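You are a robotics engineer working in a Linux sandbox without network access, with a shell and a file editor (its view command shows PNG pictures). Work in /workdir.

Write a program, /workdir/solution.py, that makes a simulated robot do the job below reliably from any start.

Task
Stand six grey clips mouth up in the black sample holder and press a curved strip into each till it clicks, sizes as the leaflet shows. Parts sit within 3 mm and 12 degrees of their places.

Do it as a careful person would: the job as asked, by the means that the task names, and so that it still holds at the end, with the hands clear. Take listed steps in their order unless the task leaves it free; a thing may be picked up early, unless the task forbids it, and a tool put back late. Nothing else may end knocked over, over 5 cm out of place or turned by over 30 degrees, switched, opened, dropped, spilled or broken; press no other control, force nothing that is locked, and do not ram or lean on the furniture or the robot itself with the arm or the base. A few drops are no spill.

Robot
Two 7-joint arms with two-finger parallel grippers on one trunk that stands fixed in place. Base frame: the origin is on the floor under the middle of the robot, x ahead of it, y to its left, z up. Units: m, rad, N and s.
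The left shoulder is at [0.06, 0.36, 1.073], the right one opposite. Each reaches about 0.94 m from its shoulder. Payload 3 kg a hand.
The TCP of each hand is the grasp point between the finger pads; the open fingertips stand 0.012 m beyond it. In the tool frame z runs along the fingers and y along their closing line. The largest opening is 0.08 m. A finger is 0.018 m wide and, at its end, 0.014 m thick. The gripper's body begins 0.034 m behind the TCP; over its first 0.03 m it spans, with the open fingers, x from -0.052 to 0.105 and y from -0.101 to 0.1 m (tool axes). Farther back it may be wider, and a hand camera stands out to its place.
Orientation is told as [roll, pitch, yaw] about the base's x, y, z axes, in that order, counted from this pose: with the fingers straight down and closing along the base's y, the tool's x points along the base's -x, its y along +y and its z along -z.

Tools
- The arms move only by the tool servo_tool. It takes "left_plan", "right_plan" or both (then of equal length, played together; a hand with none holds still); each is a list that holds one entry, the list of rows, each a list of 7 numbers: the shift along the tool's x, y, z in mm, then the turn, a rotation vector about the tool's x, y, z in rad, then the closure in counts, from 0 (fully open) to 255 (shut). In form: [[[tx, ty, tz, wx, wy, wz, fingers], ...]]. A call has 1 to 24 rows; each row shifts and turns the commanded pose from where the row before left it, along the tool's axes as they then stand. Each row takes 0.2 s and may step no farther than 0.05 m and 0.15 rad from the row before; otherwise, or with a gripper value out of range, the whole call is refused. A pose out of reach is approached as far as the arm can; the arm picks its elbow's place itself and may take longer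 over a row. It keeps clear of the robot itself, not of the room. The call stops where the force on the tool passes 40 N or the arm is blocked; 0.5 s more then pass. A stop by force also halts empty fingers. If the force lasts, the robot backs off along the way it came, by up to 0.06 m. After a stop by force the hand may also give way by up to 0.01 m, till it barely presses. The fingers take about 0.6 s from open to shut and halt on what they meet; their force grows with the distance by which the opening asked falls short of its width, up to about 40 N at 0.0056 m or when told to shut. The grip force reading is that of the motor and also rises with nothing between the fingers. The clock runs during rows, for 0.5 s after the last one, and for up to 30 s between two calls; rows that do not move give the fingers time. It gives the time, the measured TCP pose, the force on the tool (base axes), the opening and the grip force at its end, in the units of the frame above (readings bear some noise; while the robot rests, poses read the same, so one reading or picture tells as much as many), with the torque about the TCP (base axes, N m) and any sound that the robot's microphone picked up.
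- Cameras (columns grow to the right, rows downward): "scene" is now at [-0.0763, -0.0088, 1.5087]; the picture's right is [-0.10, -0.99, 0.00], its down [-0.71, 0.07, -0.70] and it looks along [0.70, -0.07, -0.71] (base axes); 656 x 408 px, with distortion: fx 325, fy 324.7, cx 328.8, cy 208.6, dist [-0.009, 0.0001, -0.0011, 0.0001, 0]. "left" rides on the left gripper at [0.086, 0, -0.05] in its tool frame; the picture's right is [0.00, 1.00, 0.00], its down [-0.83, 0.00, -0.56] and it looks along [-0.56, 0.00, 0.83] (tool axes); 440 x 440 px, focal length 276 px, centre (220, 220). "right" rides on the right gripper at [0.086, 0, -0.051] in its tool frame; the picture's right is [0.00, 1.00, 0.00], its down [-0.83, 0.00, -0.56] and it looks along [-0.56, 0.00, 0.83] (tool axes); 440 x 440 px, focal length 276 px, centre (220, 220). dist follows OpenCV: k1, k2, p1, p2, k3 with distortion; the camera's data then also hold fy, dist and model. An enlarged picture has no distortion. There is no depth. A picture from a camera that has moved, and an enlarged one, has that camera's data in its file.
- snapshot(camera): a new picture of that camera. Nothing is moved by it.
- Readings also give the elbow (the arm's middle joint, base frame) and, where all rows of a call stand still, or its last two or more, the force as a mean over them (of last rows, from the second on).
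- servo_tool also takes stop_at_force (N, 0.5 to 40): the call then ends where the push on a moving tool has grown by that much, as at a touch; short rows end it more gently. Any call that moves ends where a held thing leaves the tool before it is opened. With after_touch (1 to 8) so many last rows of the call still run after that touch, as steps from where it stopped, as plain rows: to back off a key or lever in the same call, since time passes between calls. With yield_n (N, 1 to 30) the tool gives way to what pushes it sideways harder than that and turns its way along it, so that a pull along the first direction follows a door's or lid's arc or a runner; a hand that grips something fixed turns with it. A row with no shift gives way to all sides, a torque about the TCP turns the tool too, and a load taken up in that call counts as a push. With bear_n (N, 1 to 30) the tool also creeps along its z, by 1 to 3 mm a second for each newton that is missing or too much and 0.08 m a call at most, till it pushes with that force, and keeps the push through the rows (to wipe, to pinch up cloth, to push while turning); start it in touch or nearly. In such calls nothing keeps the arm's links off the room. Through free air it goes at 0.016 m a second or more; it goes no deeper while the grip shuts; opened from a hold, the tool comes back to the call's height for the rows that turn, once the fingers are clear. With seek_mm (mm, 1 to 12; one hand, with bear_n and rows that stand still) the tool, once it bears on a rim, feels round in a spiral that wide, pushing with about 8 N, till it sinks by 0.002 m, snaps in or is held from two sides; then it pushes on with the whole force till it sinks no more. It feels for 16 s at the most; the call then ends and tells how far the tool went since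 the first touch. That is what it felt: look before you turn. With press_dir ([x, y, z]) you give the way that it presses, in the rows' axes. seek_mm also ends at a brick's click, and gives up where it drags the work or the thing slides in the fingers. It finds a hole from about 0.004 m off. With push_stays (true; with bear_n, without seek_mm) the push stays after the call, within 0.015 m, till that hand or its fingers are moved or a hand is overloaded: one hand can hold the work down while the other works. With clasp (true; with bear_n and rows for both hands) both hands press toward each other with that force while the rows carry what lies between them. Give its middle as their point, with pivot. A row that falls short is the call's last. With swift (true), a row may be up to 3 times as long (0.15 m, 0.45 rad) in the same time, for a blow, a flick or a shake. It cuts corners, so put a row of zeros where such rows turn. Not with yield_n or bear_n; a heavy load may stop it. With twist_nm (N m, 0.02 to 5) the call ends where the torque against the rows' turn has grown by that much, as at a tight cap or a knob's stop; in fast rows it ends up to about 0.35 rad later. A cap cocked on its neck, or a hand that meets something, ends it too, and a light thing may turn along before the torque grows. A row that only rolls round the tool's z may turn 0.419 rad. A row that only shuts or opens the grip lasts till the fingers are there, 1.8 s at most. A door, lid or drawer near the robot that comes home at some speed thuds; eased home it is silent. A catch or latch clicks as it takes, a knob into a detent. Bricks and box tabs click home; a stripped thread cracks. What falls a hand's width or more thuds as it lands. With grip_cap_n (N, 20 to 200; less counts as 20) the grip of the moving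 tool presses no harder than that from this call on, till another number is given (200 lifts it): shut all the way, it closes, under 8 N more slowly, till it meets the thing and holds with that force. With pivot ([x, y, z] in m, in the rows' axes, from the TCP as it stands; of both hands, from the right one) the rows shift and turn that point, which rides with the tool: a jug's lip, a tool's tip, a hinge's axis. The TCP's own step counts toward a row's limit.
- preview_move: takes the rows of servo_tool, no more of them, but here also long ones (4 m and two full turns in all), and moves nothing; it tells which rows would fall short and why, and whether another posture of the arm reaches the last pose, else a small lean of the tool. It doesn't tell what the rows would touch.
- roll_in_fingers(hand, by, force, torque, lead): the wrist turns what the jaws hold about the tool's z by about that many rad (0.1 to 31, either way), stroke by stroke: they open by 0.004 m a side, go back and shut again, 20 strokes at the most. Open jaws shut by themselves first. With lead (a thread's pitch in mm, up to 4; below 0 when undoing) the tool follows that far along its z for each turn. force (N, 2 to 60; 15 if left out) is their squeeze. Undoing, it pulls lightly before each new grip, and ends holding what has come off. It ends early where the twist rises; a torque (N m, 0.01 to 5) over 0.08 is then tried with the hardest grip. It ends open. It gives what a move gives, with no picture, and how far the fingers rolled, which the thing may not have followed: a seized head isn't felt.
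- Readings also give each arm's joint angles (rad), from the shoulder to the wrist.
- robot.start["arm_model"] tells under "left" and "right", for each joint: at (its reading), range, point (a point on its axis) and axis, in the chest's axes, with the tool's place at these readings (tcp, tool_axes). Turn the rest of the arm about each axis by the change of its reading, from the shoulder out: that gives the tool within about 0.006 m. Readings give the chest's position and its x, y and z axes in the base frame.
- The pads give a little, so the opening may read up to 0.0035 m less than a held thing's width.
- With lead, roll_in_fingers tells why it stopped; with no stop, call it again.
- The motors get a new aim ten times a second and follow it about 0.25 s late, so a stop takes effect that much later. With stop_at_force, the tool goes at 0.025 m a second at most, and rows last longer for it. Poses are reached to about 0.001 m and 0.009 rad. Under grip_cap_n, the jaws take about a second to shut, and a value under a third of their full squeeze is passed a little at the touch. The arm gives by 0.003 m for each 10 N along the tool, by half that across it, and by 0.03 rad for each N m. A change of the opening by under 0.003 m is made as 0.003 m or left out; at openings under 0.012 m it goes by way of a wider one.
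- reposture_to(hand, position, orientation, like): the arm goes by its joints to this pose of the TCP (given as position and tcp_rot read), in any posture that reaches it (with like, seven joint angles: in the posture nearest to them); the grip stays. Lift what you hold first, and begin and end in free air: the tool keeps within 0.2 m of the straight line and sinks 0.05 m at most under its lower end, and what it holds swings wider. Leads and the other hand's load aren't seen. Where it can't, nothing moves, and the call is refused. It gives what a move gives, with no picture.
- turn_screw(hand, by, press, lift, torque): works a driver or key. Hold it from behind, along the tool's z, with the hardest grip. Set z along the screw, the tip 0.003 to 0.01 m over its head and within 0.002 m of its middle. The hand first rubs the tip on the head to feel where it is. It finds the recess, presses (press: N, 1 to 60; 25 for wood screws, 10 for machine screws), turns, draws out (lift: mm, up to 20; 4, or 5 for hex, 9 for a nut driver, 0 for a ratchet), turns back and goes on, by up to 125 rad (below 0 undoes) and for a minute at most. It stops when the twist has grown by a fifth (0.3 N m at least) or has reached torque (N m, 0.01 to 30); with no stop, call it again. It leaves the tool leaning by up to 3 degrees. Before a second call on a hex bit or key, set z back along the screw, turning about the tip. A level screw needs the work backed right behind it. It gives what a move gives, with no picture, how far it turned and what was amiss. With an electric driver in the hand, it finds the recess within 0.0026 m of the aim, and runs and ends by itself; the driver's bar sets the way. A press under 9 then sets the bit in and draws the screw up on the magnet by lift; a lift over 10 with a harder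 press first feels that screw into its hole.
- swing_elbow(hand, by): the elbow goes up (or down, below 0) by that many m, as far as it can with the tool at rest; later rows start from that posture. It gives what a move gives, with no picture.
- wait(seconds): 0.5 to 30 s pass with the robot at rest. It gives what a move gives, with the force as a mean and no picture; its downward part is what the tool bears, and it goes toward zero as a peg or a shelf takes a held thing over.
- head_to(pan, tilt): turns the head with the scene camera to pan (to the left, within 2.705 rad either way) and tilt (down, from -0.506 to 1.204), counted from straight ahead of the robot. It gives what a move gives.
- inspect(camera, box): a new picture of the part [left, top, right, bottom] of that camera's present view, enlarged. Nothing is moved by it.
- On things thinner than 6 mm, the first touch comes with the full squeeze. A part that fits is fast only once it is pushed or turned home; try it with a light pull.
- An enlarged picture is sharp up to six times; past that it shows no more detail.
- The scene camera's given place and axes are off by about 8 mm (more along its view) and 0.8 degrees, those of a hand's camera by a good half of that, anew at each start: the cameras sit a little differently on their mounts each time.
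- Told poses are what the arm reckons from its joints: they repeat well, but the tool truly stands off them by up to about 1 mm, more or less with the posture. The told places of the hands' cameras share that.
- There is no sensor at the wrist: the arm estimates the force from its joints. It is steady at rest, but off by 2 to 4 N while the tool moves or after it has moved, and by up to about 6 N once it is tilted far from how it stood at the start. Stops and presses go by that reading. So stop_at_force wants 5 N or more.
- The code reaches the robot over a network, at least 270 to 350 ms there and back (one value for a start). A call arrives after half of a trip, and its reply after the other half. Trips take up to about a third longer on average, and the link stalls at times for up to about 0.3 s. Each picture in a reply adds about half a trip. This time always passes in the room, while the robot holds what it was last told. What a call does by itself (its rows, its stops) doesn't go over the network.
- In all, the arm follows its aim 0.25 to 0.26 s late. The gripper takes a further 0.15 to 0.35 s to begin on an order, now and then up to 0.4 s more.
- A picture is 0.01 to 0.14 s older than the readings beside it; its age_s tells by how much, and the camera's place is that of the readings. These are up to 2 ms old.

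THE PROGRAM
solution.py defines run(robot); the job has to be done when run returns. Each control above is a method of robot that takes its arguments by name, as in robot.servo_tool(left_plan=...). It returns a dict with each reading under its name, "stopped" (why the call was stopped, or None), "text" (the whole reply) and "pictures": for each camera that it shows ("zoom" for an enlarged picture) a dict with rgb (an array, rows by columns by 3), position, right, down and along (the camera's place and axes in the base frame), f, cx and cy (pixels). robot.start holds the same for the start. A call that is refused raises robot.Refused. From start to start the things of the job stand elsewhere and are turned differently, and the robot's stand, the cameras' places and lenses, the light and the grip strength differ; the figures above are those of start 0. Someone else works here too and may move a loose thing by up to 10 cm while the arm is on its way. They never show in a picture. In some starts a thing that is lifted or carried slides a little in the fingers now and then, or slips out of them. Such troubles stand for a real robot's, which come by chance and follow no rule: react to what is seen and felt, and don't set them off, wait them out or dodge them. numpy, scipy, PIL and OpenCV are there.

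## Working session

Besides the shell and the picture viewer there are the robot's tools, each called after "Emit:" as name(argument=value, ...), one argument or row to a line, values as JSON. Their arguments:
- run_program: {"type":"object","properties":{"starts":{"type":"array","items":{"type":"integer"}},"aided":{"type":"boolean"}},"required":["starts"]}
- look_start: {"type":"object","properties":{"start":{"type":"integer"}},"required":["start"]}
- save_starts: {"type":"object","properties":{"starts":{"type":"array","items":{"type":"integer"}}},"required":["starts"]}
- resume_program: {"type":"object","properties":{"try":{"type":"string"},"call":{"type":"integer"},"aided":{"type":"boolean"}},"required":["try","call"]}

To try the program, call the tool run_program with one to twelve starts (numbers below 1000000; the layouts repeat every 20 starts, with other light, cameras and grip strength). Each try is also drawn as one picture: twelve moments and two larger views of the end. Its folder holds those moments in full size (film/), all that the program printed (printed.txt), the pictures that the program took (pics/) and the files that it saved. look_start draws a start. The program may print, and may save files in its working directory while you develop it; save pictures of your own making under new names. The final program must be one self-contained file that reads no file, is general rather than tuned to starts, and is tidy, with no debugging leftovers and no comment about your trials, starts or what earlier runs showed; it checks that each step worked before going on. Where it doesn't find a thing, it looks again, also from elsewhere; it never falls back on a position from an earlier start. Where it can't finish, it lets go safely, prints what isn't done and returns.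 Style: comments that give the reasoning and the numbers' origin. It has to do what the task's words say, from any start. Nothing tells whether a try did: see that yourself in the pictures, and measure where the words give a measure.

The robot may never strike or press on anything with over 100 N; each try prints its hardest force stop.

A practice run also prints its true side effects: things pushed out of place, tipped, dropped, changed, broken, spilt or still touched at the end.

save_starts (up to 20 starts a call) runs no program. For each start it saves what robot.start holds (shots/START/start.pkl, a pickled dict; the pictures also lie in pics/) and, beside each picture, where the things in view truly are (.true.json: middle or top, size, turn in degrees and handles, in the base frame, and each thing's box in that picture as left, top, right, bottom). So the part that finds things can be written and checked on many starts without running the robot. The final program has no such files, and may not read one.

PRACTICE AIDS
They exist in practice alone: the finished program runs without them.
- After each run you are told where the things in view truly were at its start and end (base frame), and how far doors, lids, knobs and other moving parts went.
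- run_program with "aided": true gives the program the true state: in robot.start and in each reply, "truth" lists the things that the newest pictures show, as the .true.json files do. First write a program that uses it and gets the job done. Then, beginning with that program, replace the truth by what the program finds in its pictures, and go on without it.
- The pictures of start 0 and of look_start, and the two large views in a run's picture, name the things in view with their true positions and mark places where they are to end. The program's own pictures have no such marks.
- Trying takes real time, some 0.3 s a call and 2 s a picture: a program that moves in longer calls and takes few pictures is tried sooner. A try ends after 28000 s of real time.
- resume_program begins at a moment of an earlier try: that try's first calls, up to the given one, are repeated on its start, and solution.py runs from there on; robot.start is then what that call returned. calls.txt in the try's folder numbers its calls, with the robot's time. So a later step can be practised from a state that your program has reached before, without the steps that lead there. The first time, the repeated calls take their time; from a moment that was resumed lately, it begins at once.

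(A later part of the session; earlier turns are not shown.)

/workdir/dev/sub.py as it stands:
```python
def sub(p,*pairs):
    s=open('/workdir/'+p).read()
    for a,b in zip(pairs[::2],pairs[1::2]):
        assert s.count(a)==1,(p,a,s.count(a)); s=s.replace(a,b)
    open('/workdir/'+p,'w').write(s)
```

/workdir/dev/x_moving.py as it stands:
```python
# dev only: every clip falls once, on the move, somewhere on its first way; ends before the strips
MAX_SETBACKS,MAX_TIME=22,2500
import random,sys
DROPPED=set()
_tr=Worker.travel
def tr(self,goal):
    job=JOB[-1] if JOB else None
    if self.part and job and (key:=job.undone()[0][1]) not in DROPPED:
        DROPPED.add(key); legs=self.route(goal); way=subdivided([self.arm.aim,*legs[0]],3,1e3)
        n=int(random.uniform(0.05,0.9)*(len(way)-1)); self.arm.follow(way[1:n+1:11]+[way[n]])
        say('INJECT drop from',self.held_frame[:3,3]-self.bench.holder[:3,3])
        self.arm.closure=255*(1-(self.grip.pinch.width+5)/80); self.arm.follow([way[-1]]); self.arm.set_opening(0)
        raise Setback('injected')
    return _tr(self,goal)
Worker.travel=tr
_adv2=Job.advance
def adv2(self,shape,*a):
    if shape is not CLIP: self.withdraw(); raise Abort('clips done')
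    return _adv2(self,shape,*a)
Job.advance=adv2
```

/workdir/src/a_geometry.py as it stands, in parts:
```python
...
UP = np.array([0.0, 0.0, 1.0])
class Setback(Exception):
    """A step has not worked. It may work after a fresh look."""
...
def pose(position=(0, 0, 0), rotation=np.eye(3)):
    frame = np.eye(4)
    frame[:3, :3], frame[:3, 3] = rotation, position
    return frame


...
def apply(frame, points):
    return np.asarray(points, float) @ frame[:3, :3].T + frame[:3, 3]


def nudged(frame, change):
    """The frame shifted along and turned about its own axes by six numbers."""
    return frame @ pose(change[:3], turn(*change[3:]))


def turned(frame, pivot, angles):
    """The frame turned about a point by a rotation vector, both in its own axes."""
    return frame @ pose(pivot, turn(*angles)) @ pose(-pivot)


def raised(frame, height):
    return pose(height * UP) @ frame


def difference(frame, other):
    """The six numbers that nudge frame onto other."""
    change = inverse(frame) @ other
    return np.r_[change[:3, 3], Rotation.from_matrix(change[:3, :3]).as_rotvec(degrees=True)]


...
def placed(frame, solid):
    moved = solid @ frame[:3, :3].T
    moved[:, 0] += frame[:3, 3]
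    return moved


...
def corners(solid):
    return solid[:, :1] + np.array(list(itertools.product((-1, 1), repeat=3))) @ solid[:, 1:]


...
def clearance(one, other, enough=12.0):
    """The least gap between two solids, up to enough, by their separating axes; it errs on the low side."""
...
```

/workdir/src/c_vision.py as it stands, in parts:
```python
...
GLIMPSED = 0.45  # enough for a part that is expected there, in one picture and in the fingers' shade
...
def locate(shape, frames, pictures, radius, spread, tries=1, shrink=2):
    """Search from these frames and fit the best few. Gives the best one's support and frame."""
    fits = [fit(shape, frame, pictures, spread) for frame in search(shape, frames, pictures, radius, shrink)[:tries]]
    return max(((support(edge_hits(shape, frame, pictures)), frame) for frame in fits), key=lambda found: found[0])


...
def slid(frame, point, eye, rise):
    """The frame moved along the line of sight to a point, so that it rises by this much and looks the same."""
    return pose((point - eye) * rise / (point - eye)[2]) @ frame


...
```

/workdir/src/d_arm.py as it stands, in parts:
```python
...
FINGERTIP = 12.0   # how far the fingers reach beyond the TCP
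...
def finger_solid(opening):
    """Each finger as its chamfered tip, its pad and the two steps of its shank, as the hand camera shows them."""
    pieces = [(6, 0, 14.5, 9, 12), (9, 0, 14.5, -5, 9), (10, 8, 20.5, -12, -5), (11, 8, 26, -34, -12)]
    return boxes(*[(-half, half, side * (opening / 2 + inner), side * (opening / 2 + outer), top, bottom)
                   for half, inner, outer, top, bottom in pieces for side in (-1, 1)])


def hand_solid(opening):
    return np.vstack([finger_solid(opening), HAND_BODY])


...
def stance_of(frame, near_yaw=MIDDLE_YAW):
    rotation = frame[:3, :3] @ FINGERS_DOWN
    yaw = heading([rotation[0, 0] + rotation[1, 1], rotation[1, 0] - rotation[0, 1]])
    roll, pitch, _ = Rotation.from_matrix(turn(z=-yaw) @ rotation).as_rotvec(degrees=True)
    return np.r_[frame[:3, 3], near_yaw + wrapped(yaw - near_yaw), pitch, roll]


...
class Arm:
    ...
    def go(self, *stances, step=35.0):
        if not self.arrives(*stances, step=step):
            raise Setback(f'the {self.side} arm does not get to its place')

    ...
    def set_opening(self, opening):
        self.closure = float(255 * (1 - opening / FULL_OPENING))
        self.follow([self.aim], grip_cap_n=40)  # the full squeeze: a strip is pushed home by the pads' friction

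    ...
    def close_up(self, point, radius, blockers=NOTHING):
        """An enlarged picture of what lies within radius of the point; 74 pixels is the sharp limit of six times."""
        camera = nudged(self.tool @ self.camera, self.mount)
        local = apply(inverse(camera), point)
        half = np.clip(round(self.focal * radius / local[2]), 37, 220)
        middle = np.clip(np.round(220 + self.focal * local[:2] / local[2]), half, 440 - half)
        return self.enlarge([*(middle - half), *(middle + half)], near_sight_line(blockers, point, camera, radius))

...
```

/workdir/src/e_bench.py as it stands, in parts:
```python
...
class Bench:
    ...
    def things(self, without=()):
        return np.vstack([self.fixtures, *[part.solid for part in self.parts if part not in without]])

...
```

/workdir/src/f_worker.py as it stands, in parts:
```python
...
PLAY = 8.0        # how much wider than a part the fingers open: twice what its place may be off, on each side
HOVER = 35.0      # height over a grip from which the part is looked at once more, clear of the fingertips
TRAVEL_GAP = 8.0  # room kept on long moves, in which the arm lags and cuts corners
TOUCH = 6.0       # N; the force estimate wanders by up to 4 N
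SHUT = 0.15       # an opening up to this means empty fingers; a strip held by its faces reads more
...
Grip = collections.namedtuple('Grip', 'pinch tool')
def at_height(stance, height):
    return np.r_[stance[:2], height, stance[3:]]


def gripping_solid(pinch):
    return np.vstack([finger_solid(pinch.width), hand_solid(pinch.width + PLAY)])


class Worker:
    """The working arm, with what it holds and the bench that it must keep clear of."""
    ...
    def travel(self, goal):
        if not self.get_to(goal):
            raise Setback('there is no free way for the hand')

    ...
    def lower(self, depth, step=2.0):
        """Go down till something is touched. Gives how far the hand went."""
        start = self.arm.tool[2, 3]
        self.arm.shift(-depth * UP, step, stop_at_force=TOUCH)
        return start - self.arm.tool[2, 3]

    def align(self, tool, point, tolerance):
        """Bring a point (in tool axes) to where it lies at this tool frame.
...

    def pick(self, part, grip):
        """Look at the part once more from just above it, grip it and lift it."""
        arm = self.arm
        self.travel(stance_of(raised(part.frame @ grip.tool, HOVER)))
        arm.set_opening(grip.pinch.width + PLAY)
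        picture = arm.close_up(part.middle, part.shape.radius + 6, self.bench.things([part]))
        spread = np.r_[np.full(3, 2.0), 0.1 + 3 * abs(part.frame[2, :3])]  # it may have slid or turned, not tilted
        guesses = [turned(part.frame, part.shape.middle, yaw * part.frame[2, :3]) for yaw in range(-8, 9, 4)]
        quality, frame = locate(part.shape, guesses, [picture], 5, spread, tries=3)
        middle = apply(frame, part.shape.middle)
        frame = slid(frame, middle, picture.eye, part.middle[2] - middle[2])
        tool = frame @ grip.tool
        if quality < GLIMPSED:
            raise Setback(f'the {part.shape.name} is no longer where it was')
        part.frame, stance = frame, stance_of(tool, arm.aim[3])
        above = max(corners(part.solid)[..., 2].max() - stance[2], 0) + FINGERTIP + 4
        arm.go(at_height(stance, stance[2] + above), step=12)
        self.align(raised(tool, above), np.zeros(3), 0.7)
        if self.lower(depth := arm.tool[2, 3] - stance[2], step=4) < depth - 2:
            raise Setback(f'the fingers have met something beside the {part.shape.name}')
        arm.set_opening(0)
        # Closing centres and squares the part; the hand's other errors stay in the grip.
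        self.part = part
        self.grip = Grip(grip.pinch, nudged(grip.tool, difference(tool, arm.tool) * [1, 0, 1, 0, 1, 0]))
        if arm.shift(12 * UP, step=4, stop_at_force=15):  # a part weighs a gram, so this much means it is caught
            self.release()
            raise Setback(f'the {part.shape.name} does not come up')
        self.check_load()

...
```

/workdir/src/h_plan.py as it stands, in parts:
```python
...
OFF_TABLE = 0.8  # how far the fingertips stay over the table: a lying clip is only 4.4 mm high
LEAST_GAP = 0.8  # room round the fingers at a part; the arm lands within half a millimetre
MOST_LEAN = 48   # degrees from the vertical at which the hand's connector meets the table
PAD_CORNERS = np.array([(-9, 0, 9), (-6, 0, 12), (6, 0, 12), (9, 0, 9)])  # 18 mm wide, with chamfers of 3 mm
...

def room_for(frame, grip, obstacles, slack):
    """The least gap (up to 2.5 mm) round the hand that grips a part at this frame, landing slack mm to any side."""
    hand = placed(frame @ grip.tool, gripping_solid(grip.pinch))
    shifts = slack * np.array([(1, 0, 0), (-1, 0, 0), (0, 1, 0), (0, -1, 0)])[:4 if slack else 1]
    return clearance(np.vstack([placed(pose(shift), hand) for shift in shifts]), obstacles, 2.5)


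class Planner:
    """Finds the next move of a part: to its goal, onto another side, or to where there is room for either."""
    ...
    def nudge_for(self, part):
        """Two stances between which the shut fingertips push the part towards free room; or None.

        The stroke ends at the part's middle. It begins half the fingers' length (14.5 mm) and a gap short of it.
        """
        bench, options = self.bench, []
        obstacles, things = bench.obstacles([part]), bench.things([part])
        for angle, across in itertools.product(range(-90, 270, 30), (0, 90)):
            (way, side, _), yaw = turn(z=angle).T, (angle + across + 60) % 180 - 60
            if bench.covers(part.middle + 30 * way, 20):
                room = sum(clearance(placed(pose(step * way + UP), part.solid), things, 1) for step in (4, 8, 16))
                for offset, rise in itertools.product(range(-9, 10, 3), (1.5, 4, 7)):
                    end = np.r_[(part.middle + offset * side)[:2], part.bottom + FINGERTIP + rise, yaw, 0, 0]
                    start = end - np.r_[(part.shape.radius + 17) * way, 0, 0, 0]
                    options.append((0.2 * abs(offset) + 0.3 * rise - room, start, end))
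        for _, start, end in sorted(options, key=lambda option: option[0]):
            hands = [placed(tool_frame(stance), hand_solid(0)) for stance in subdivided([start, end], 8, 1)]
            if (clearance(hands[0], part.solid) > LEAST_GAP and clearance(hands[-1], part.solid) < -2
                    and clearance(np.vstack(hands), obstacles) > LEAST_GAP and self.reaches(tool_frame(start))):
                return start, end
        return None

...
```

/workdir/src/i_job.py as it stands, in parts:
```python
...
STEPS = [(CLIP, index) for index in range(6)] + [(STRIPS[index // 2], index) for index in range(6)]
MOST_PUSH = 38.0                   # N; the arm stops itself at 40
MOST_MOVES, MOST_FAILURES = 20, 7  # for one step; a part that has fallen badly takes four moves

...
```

View /workdir/pics/m.png

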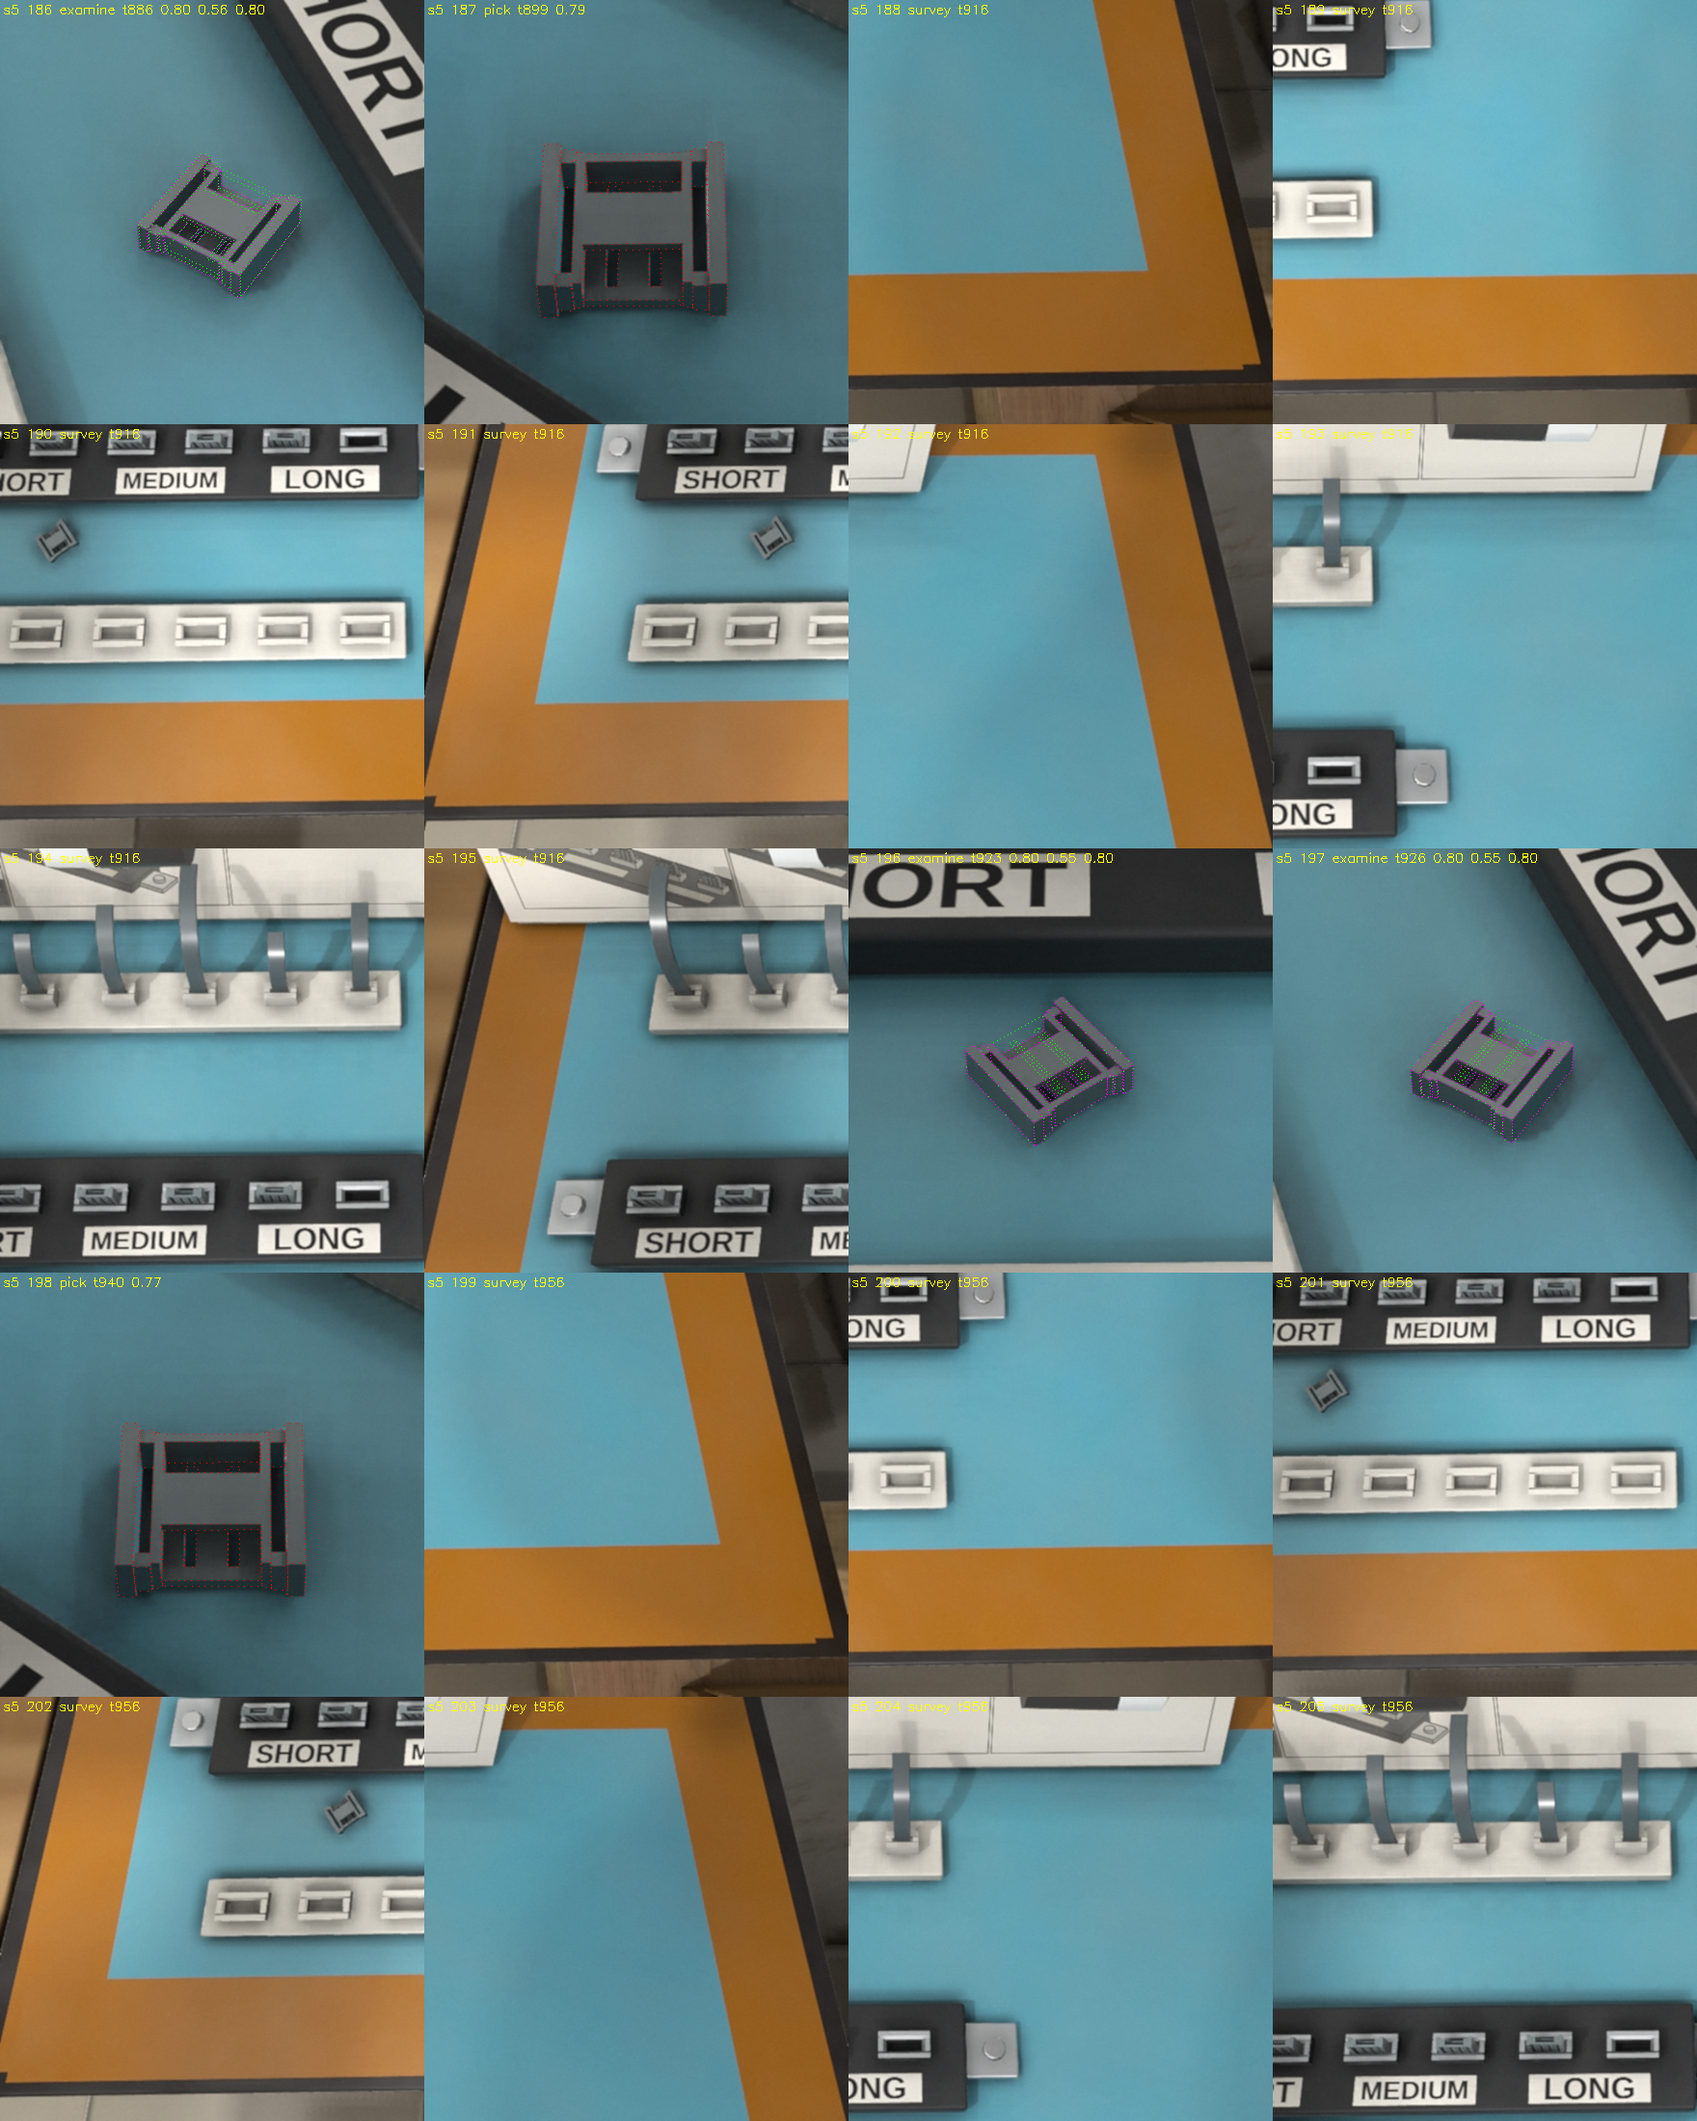

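```bash
cd /workdir; cat > /tmp/e.py <<'EOF'
from sub import sub
ROOM='''def room_for(frame, grip, obstacles, slack):
    """The least gap (up to 2.5 mm) round the hand that grips a part at this frame, landing slack mm to any side."""
    hand = placed(frame @ grip.tool, gripping_solid(grip.pinch))
    shifts = slack * np.array([(1, 0, 0), (-1, 0, 0), (0, 1, 0), (0, -1, 0)])[:4 if slack else 1]
    return clearance(np.vstack([placed(pose(shift), hand) for shift in shifts]), obstacles, 2.5)


'''
sub('src/h_plan.py',ROOM,'',
'''LEAST_GAP = 0.8  # room round the fingers at a part; the arm lands within half a millimetre
''','',
'''                room = sum(clearance(placed(pose(step * way + UP), part.solid), things, 1) for step in (4, 8, 16))''',
'''                room = sum(clearance(placed(pose(step * way + UP), part.solid), things, step) for step in (4, 8, 16))''')
sub('src/f_worker.py',
'''def gripping_solid(pinch):
    return np.vstack([finger_solid(pinch.width), hand_solid(pinch.width + PLAY)])


''','''def room_for(frame, grip, obstacles, slack=0):
    """The least gap (up to 2.5 mm) round the hand that grips a part at this frame, landing slack mm to any side."""
    hand = placed(frame @ grip.tool, np.vstack([finger_solid(grip.pinch.width), hand_solid(grip.pinch.width + PLAY)]))
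    shifts = slack * np.array([(1, 0, 0), (-1, 0, 0), (0, 1, 0), (0, -1, 0)])[:4 if slack else 1]
    return clearance(np.vstack([placed(pose(shift), hand) for shift in shifts]), obstacles, 2.5)


''',
'''TOUCH = 6.0 ''','''LEAST_GAP = 0.8   # room round the fingers at a part; the arm lands within half a millimetre
TOUCH = 6.0 ''')
s=open('../src/f_worker.py').read()
a=s.index('    def pick('); b=s.index('        if self.lower(depth :=')
s=s[:a]+'''    def sight(self, part):
        """Where the part is seen now. One picture tells no depth, so it keeps its height."""
        picture = self.arm.close_up(part.middle, part.shape.radius + 6, self.bench.things([part]))
        spread = np.r_[np.full(3, 2.0), 0.1 + 3 * abs(part.frame[2, :3])]  # it may have slid or turned, not tilted
        guesses = [turned(part.frame, part.shape.middle, yaw * part.frame[2, :3]) for yaw in range(-8, 9, 4)]
        quality, frame = locate(part.shape, guesses, [picture], 5, spread, tries=3)
        if quality < GLIMPSED:
            raise Setback(f'the {part.shape.name} is no longer where it was')
        middle = apply(frame, part.shape.middle)
        return slid(frame, middle, picture.eye, part.middle[2] - middle[2])

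    def pick(self, part, grip):
        """Look at the part once more from just above it, grip it and lift it.

        That look may be 2 mm off itself. So in a narrow place the fingers follow it only as far as they have room.
        """
        arm, planned, obstacles = self.arm, part.middle, self.bench.obstacles([part])
        self.travel(stance_of(raised(part.frame @ grip.tool, HOVER)))
        arm.set_opening(grip.pinch.width + PLAY)
        part.frame = self.sight(part)
        aims = [pose(share * (planned - part.middle)) @ part.frame for share in np.linspace(0, 1, 5)]
        tool = max(aims, key=lambda aim: min(room_for(aim, grip, obstacles), LEAST_GAP)) @ grip.tool
        stance = stance_of(tool, arm.aim[3])
        above = max(corners(part.solid)[..., 2].max() - stance[2], 0) + FINGERTIP + 4
        arm.go(at_height(stance, stance[2] + above), step=12)
        self.align(raised(tool, above), np.zeros(3), 0.7)
'''+s[b:]
open('../src/f_worker.py','w').write(s)
sub('src/f_worker.py','''        self.part = part
        self.grip = Grip(grip.pinch, nudged(grip.tool, difference(tool, arm.tool) * [1, 0, 1, 0, 1, 0]))
''','''        errors = difference(part.frame @ grip.tool, arm.tool) * [1, 0, 1, 0, 1, 0]
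        self.part, self.grip = part, Grip(grip.pinch, nudged(grip.tool, errors))
''')
sub('src/i_job.py','MOST_MOVES, MOST_FAILURES = 20, 7  # for one step; a part that has fallen badly takes four moves',
'MOST_MOVES, MOST_FAILURES = 30, 11  # for one step; a part that has fallen badly takes four moves, and may fall again',
'MOST_PUSH = 38.0                   #','MOST_PUSH = 38.0                    #')
EOF
cd dev; PYTHONPATH=. python3 /tmp/e.py; cd ..; python3 dev/lint.py; sed -n '/def sight/,/def nudge/p' src/f_worker.py; ./mk.sh dev/x_moving.py
```

```text
unused ['_', 'run']
undefined set()
blank lines before ----||def pose(position=(0, 0, 0), rotat
blank lines before ----||def boxes(*spans):|    """The soli
1705 lines
    def sight(self, part):
        """Where the part is seen now. One picture tells no depth, so it keeps its height."""
        picture = self.arm.close_up(part.middle, part.shape.radius + 6, self.bench.things([part]))
        spread = np.r_[np.full(3, 2.0), 0.1 + 3 * abs(part.frame[2, :3])]  # it may have slid or turned, not tilted
        guesses = [turned(part.frame, part.shape.middle, yaw * part.frame[2, :3]) for yaw in range(-8, 9, 4)]
        quality, frame = locate(part.shape, guesses, [picture], 5, spread, tries=3)
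        if quality < GLIMPSED:
            raise Setback(f'the {part.shape.name} is no longer where it was')
        middle = apply(frame, part.shape.middle)
        return slid(frame, middle, picture.eye, part.middle[2] - middle[2])

    def pick(self, part, grip):
        """Look at the part once more from just above it, grip it and lift it.

        That look may be 2 mm off itself. So in a narrow place the fingers follow it only as far as they have room.
        """
        arm, planned, obstacles = self.arm, part.middle, self.bench.obstacles([part])
        self.travel(stance_of(raised(part.frame @ grip.tool, HOVER)))
        arm.set_opening(grip.pinch.width + PLAY)
        part.frame = self.sight(part)
        aims = [pose(share * (planned - part.middle)) @ part.frame for share in np.linspace(0, 1, 5)]
        tool = max(aims, key=lambda aim: min(room_for(aim, grip, obstacles), LEAST_GAP)) @ grip.tool
        stance = stance_of(tool, arm.aim[3])
        above = max(corners(part.solid)[..., 2].max() - stance[2], 0) + FINGERTIP + 4
        arm.go(at_height(stance, stance[2] + above), step=12)
        self.align(raised(tool, above), np.zeros(3), 0.7)
        if self.lower(depth := arm.tool[2, 3] - stance[2], step=4) < depth - 2:
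            raise Setback(f'the fingers have met something beside the {part.shape.name}')
        arm.set_opening(0)
        # Closing centres and squares the part; the hand's other errors stay in the grip.
        errors = difference(part.frame @ grip.tool, arm.tool) * [1, 0, 1, 0, 1, 0]
        self.part, self.grip = part, Grip(grip.pinch, nudged(grip.tool, errors))
        if arm.shift(12 * UP, step=4, stop_at_force=15):  # a part weighs a gram, so this much means it is caught
            self.release()
            raise Setback(f'the {part.shape.name} does not come up')
        self.check_load()

    def nudge(self, start, end):
```

```bash
cd /workdir; ls; ls src; cat mk.sh; wc -l src/*; cat /tmp/m.py
```

```text
dev
mk.sh
old
pics
runs
shots
solution.py
src
start0
t1.py
t2.py
a_geometry.py
b_shapes.py
c_vision.py
d_arm.py
e_bench.py
f_worker.py
g_survey.py
h_plan.py
i_job.py
#!/bin/sh
cd /workdir; cat src/[a-z]_*.py dev/dbg.py dev/wrap.py $@ > solution.py; python3 -c "import ast;ast.parse(open('solution.py').read())"; python3 -m pyflakes solution.py 2>/dev/null | head
  161 src/a_geometry.py
  165 src/b_shapes.py
  232 src/c_vision.py
  176 src/d_arm.py
  199 src/e_bench.py
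  184 src/f_worker.py
  157 src/g_survey.py
  152 src/h_plan.py
  278 src/i_job.py
 1704 total
MAX_SETBACKS,MAX_TIME=12,3000
```

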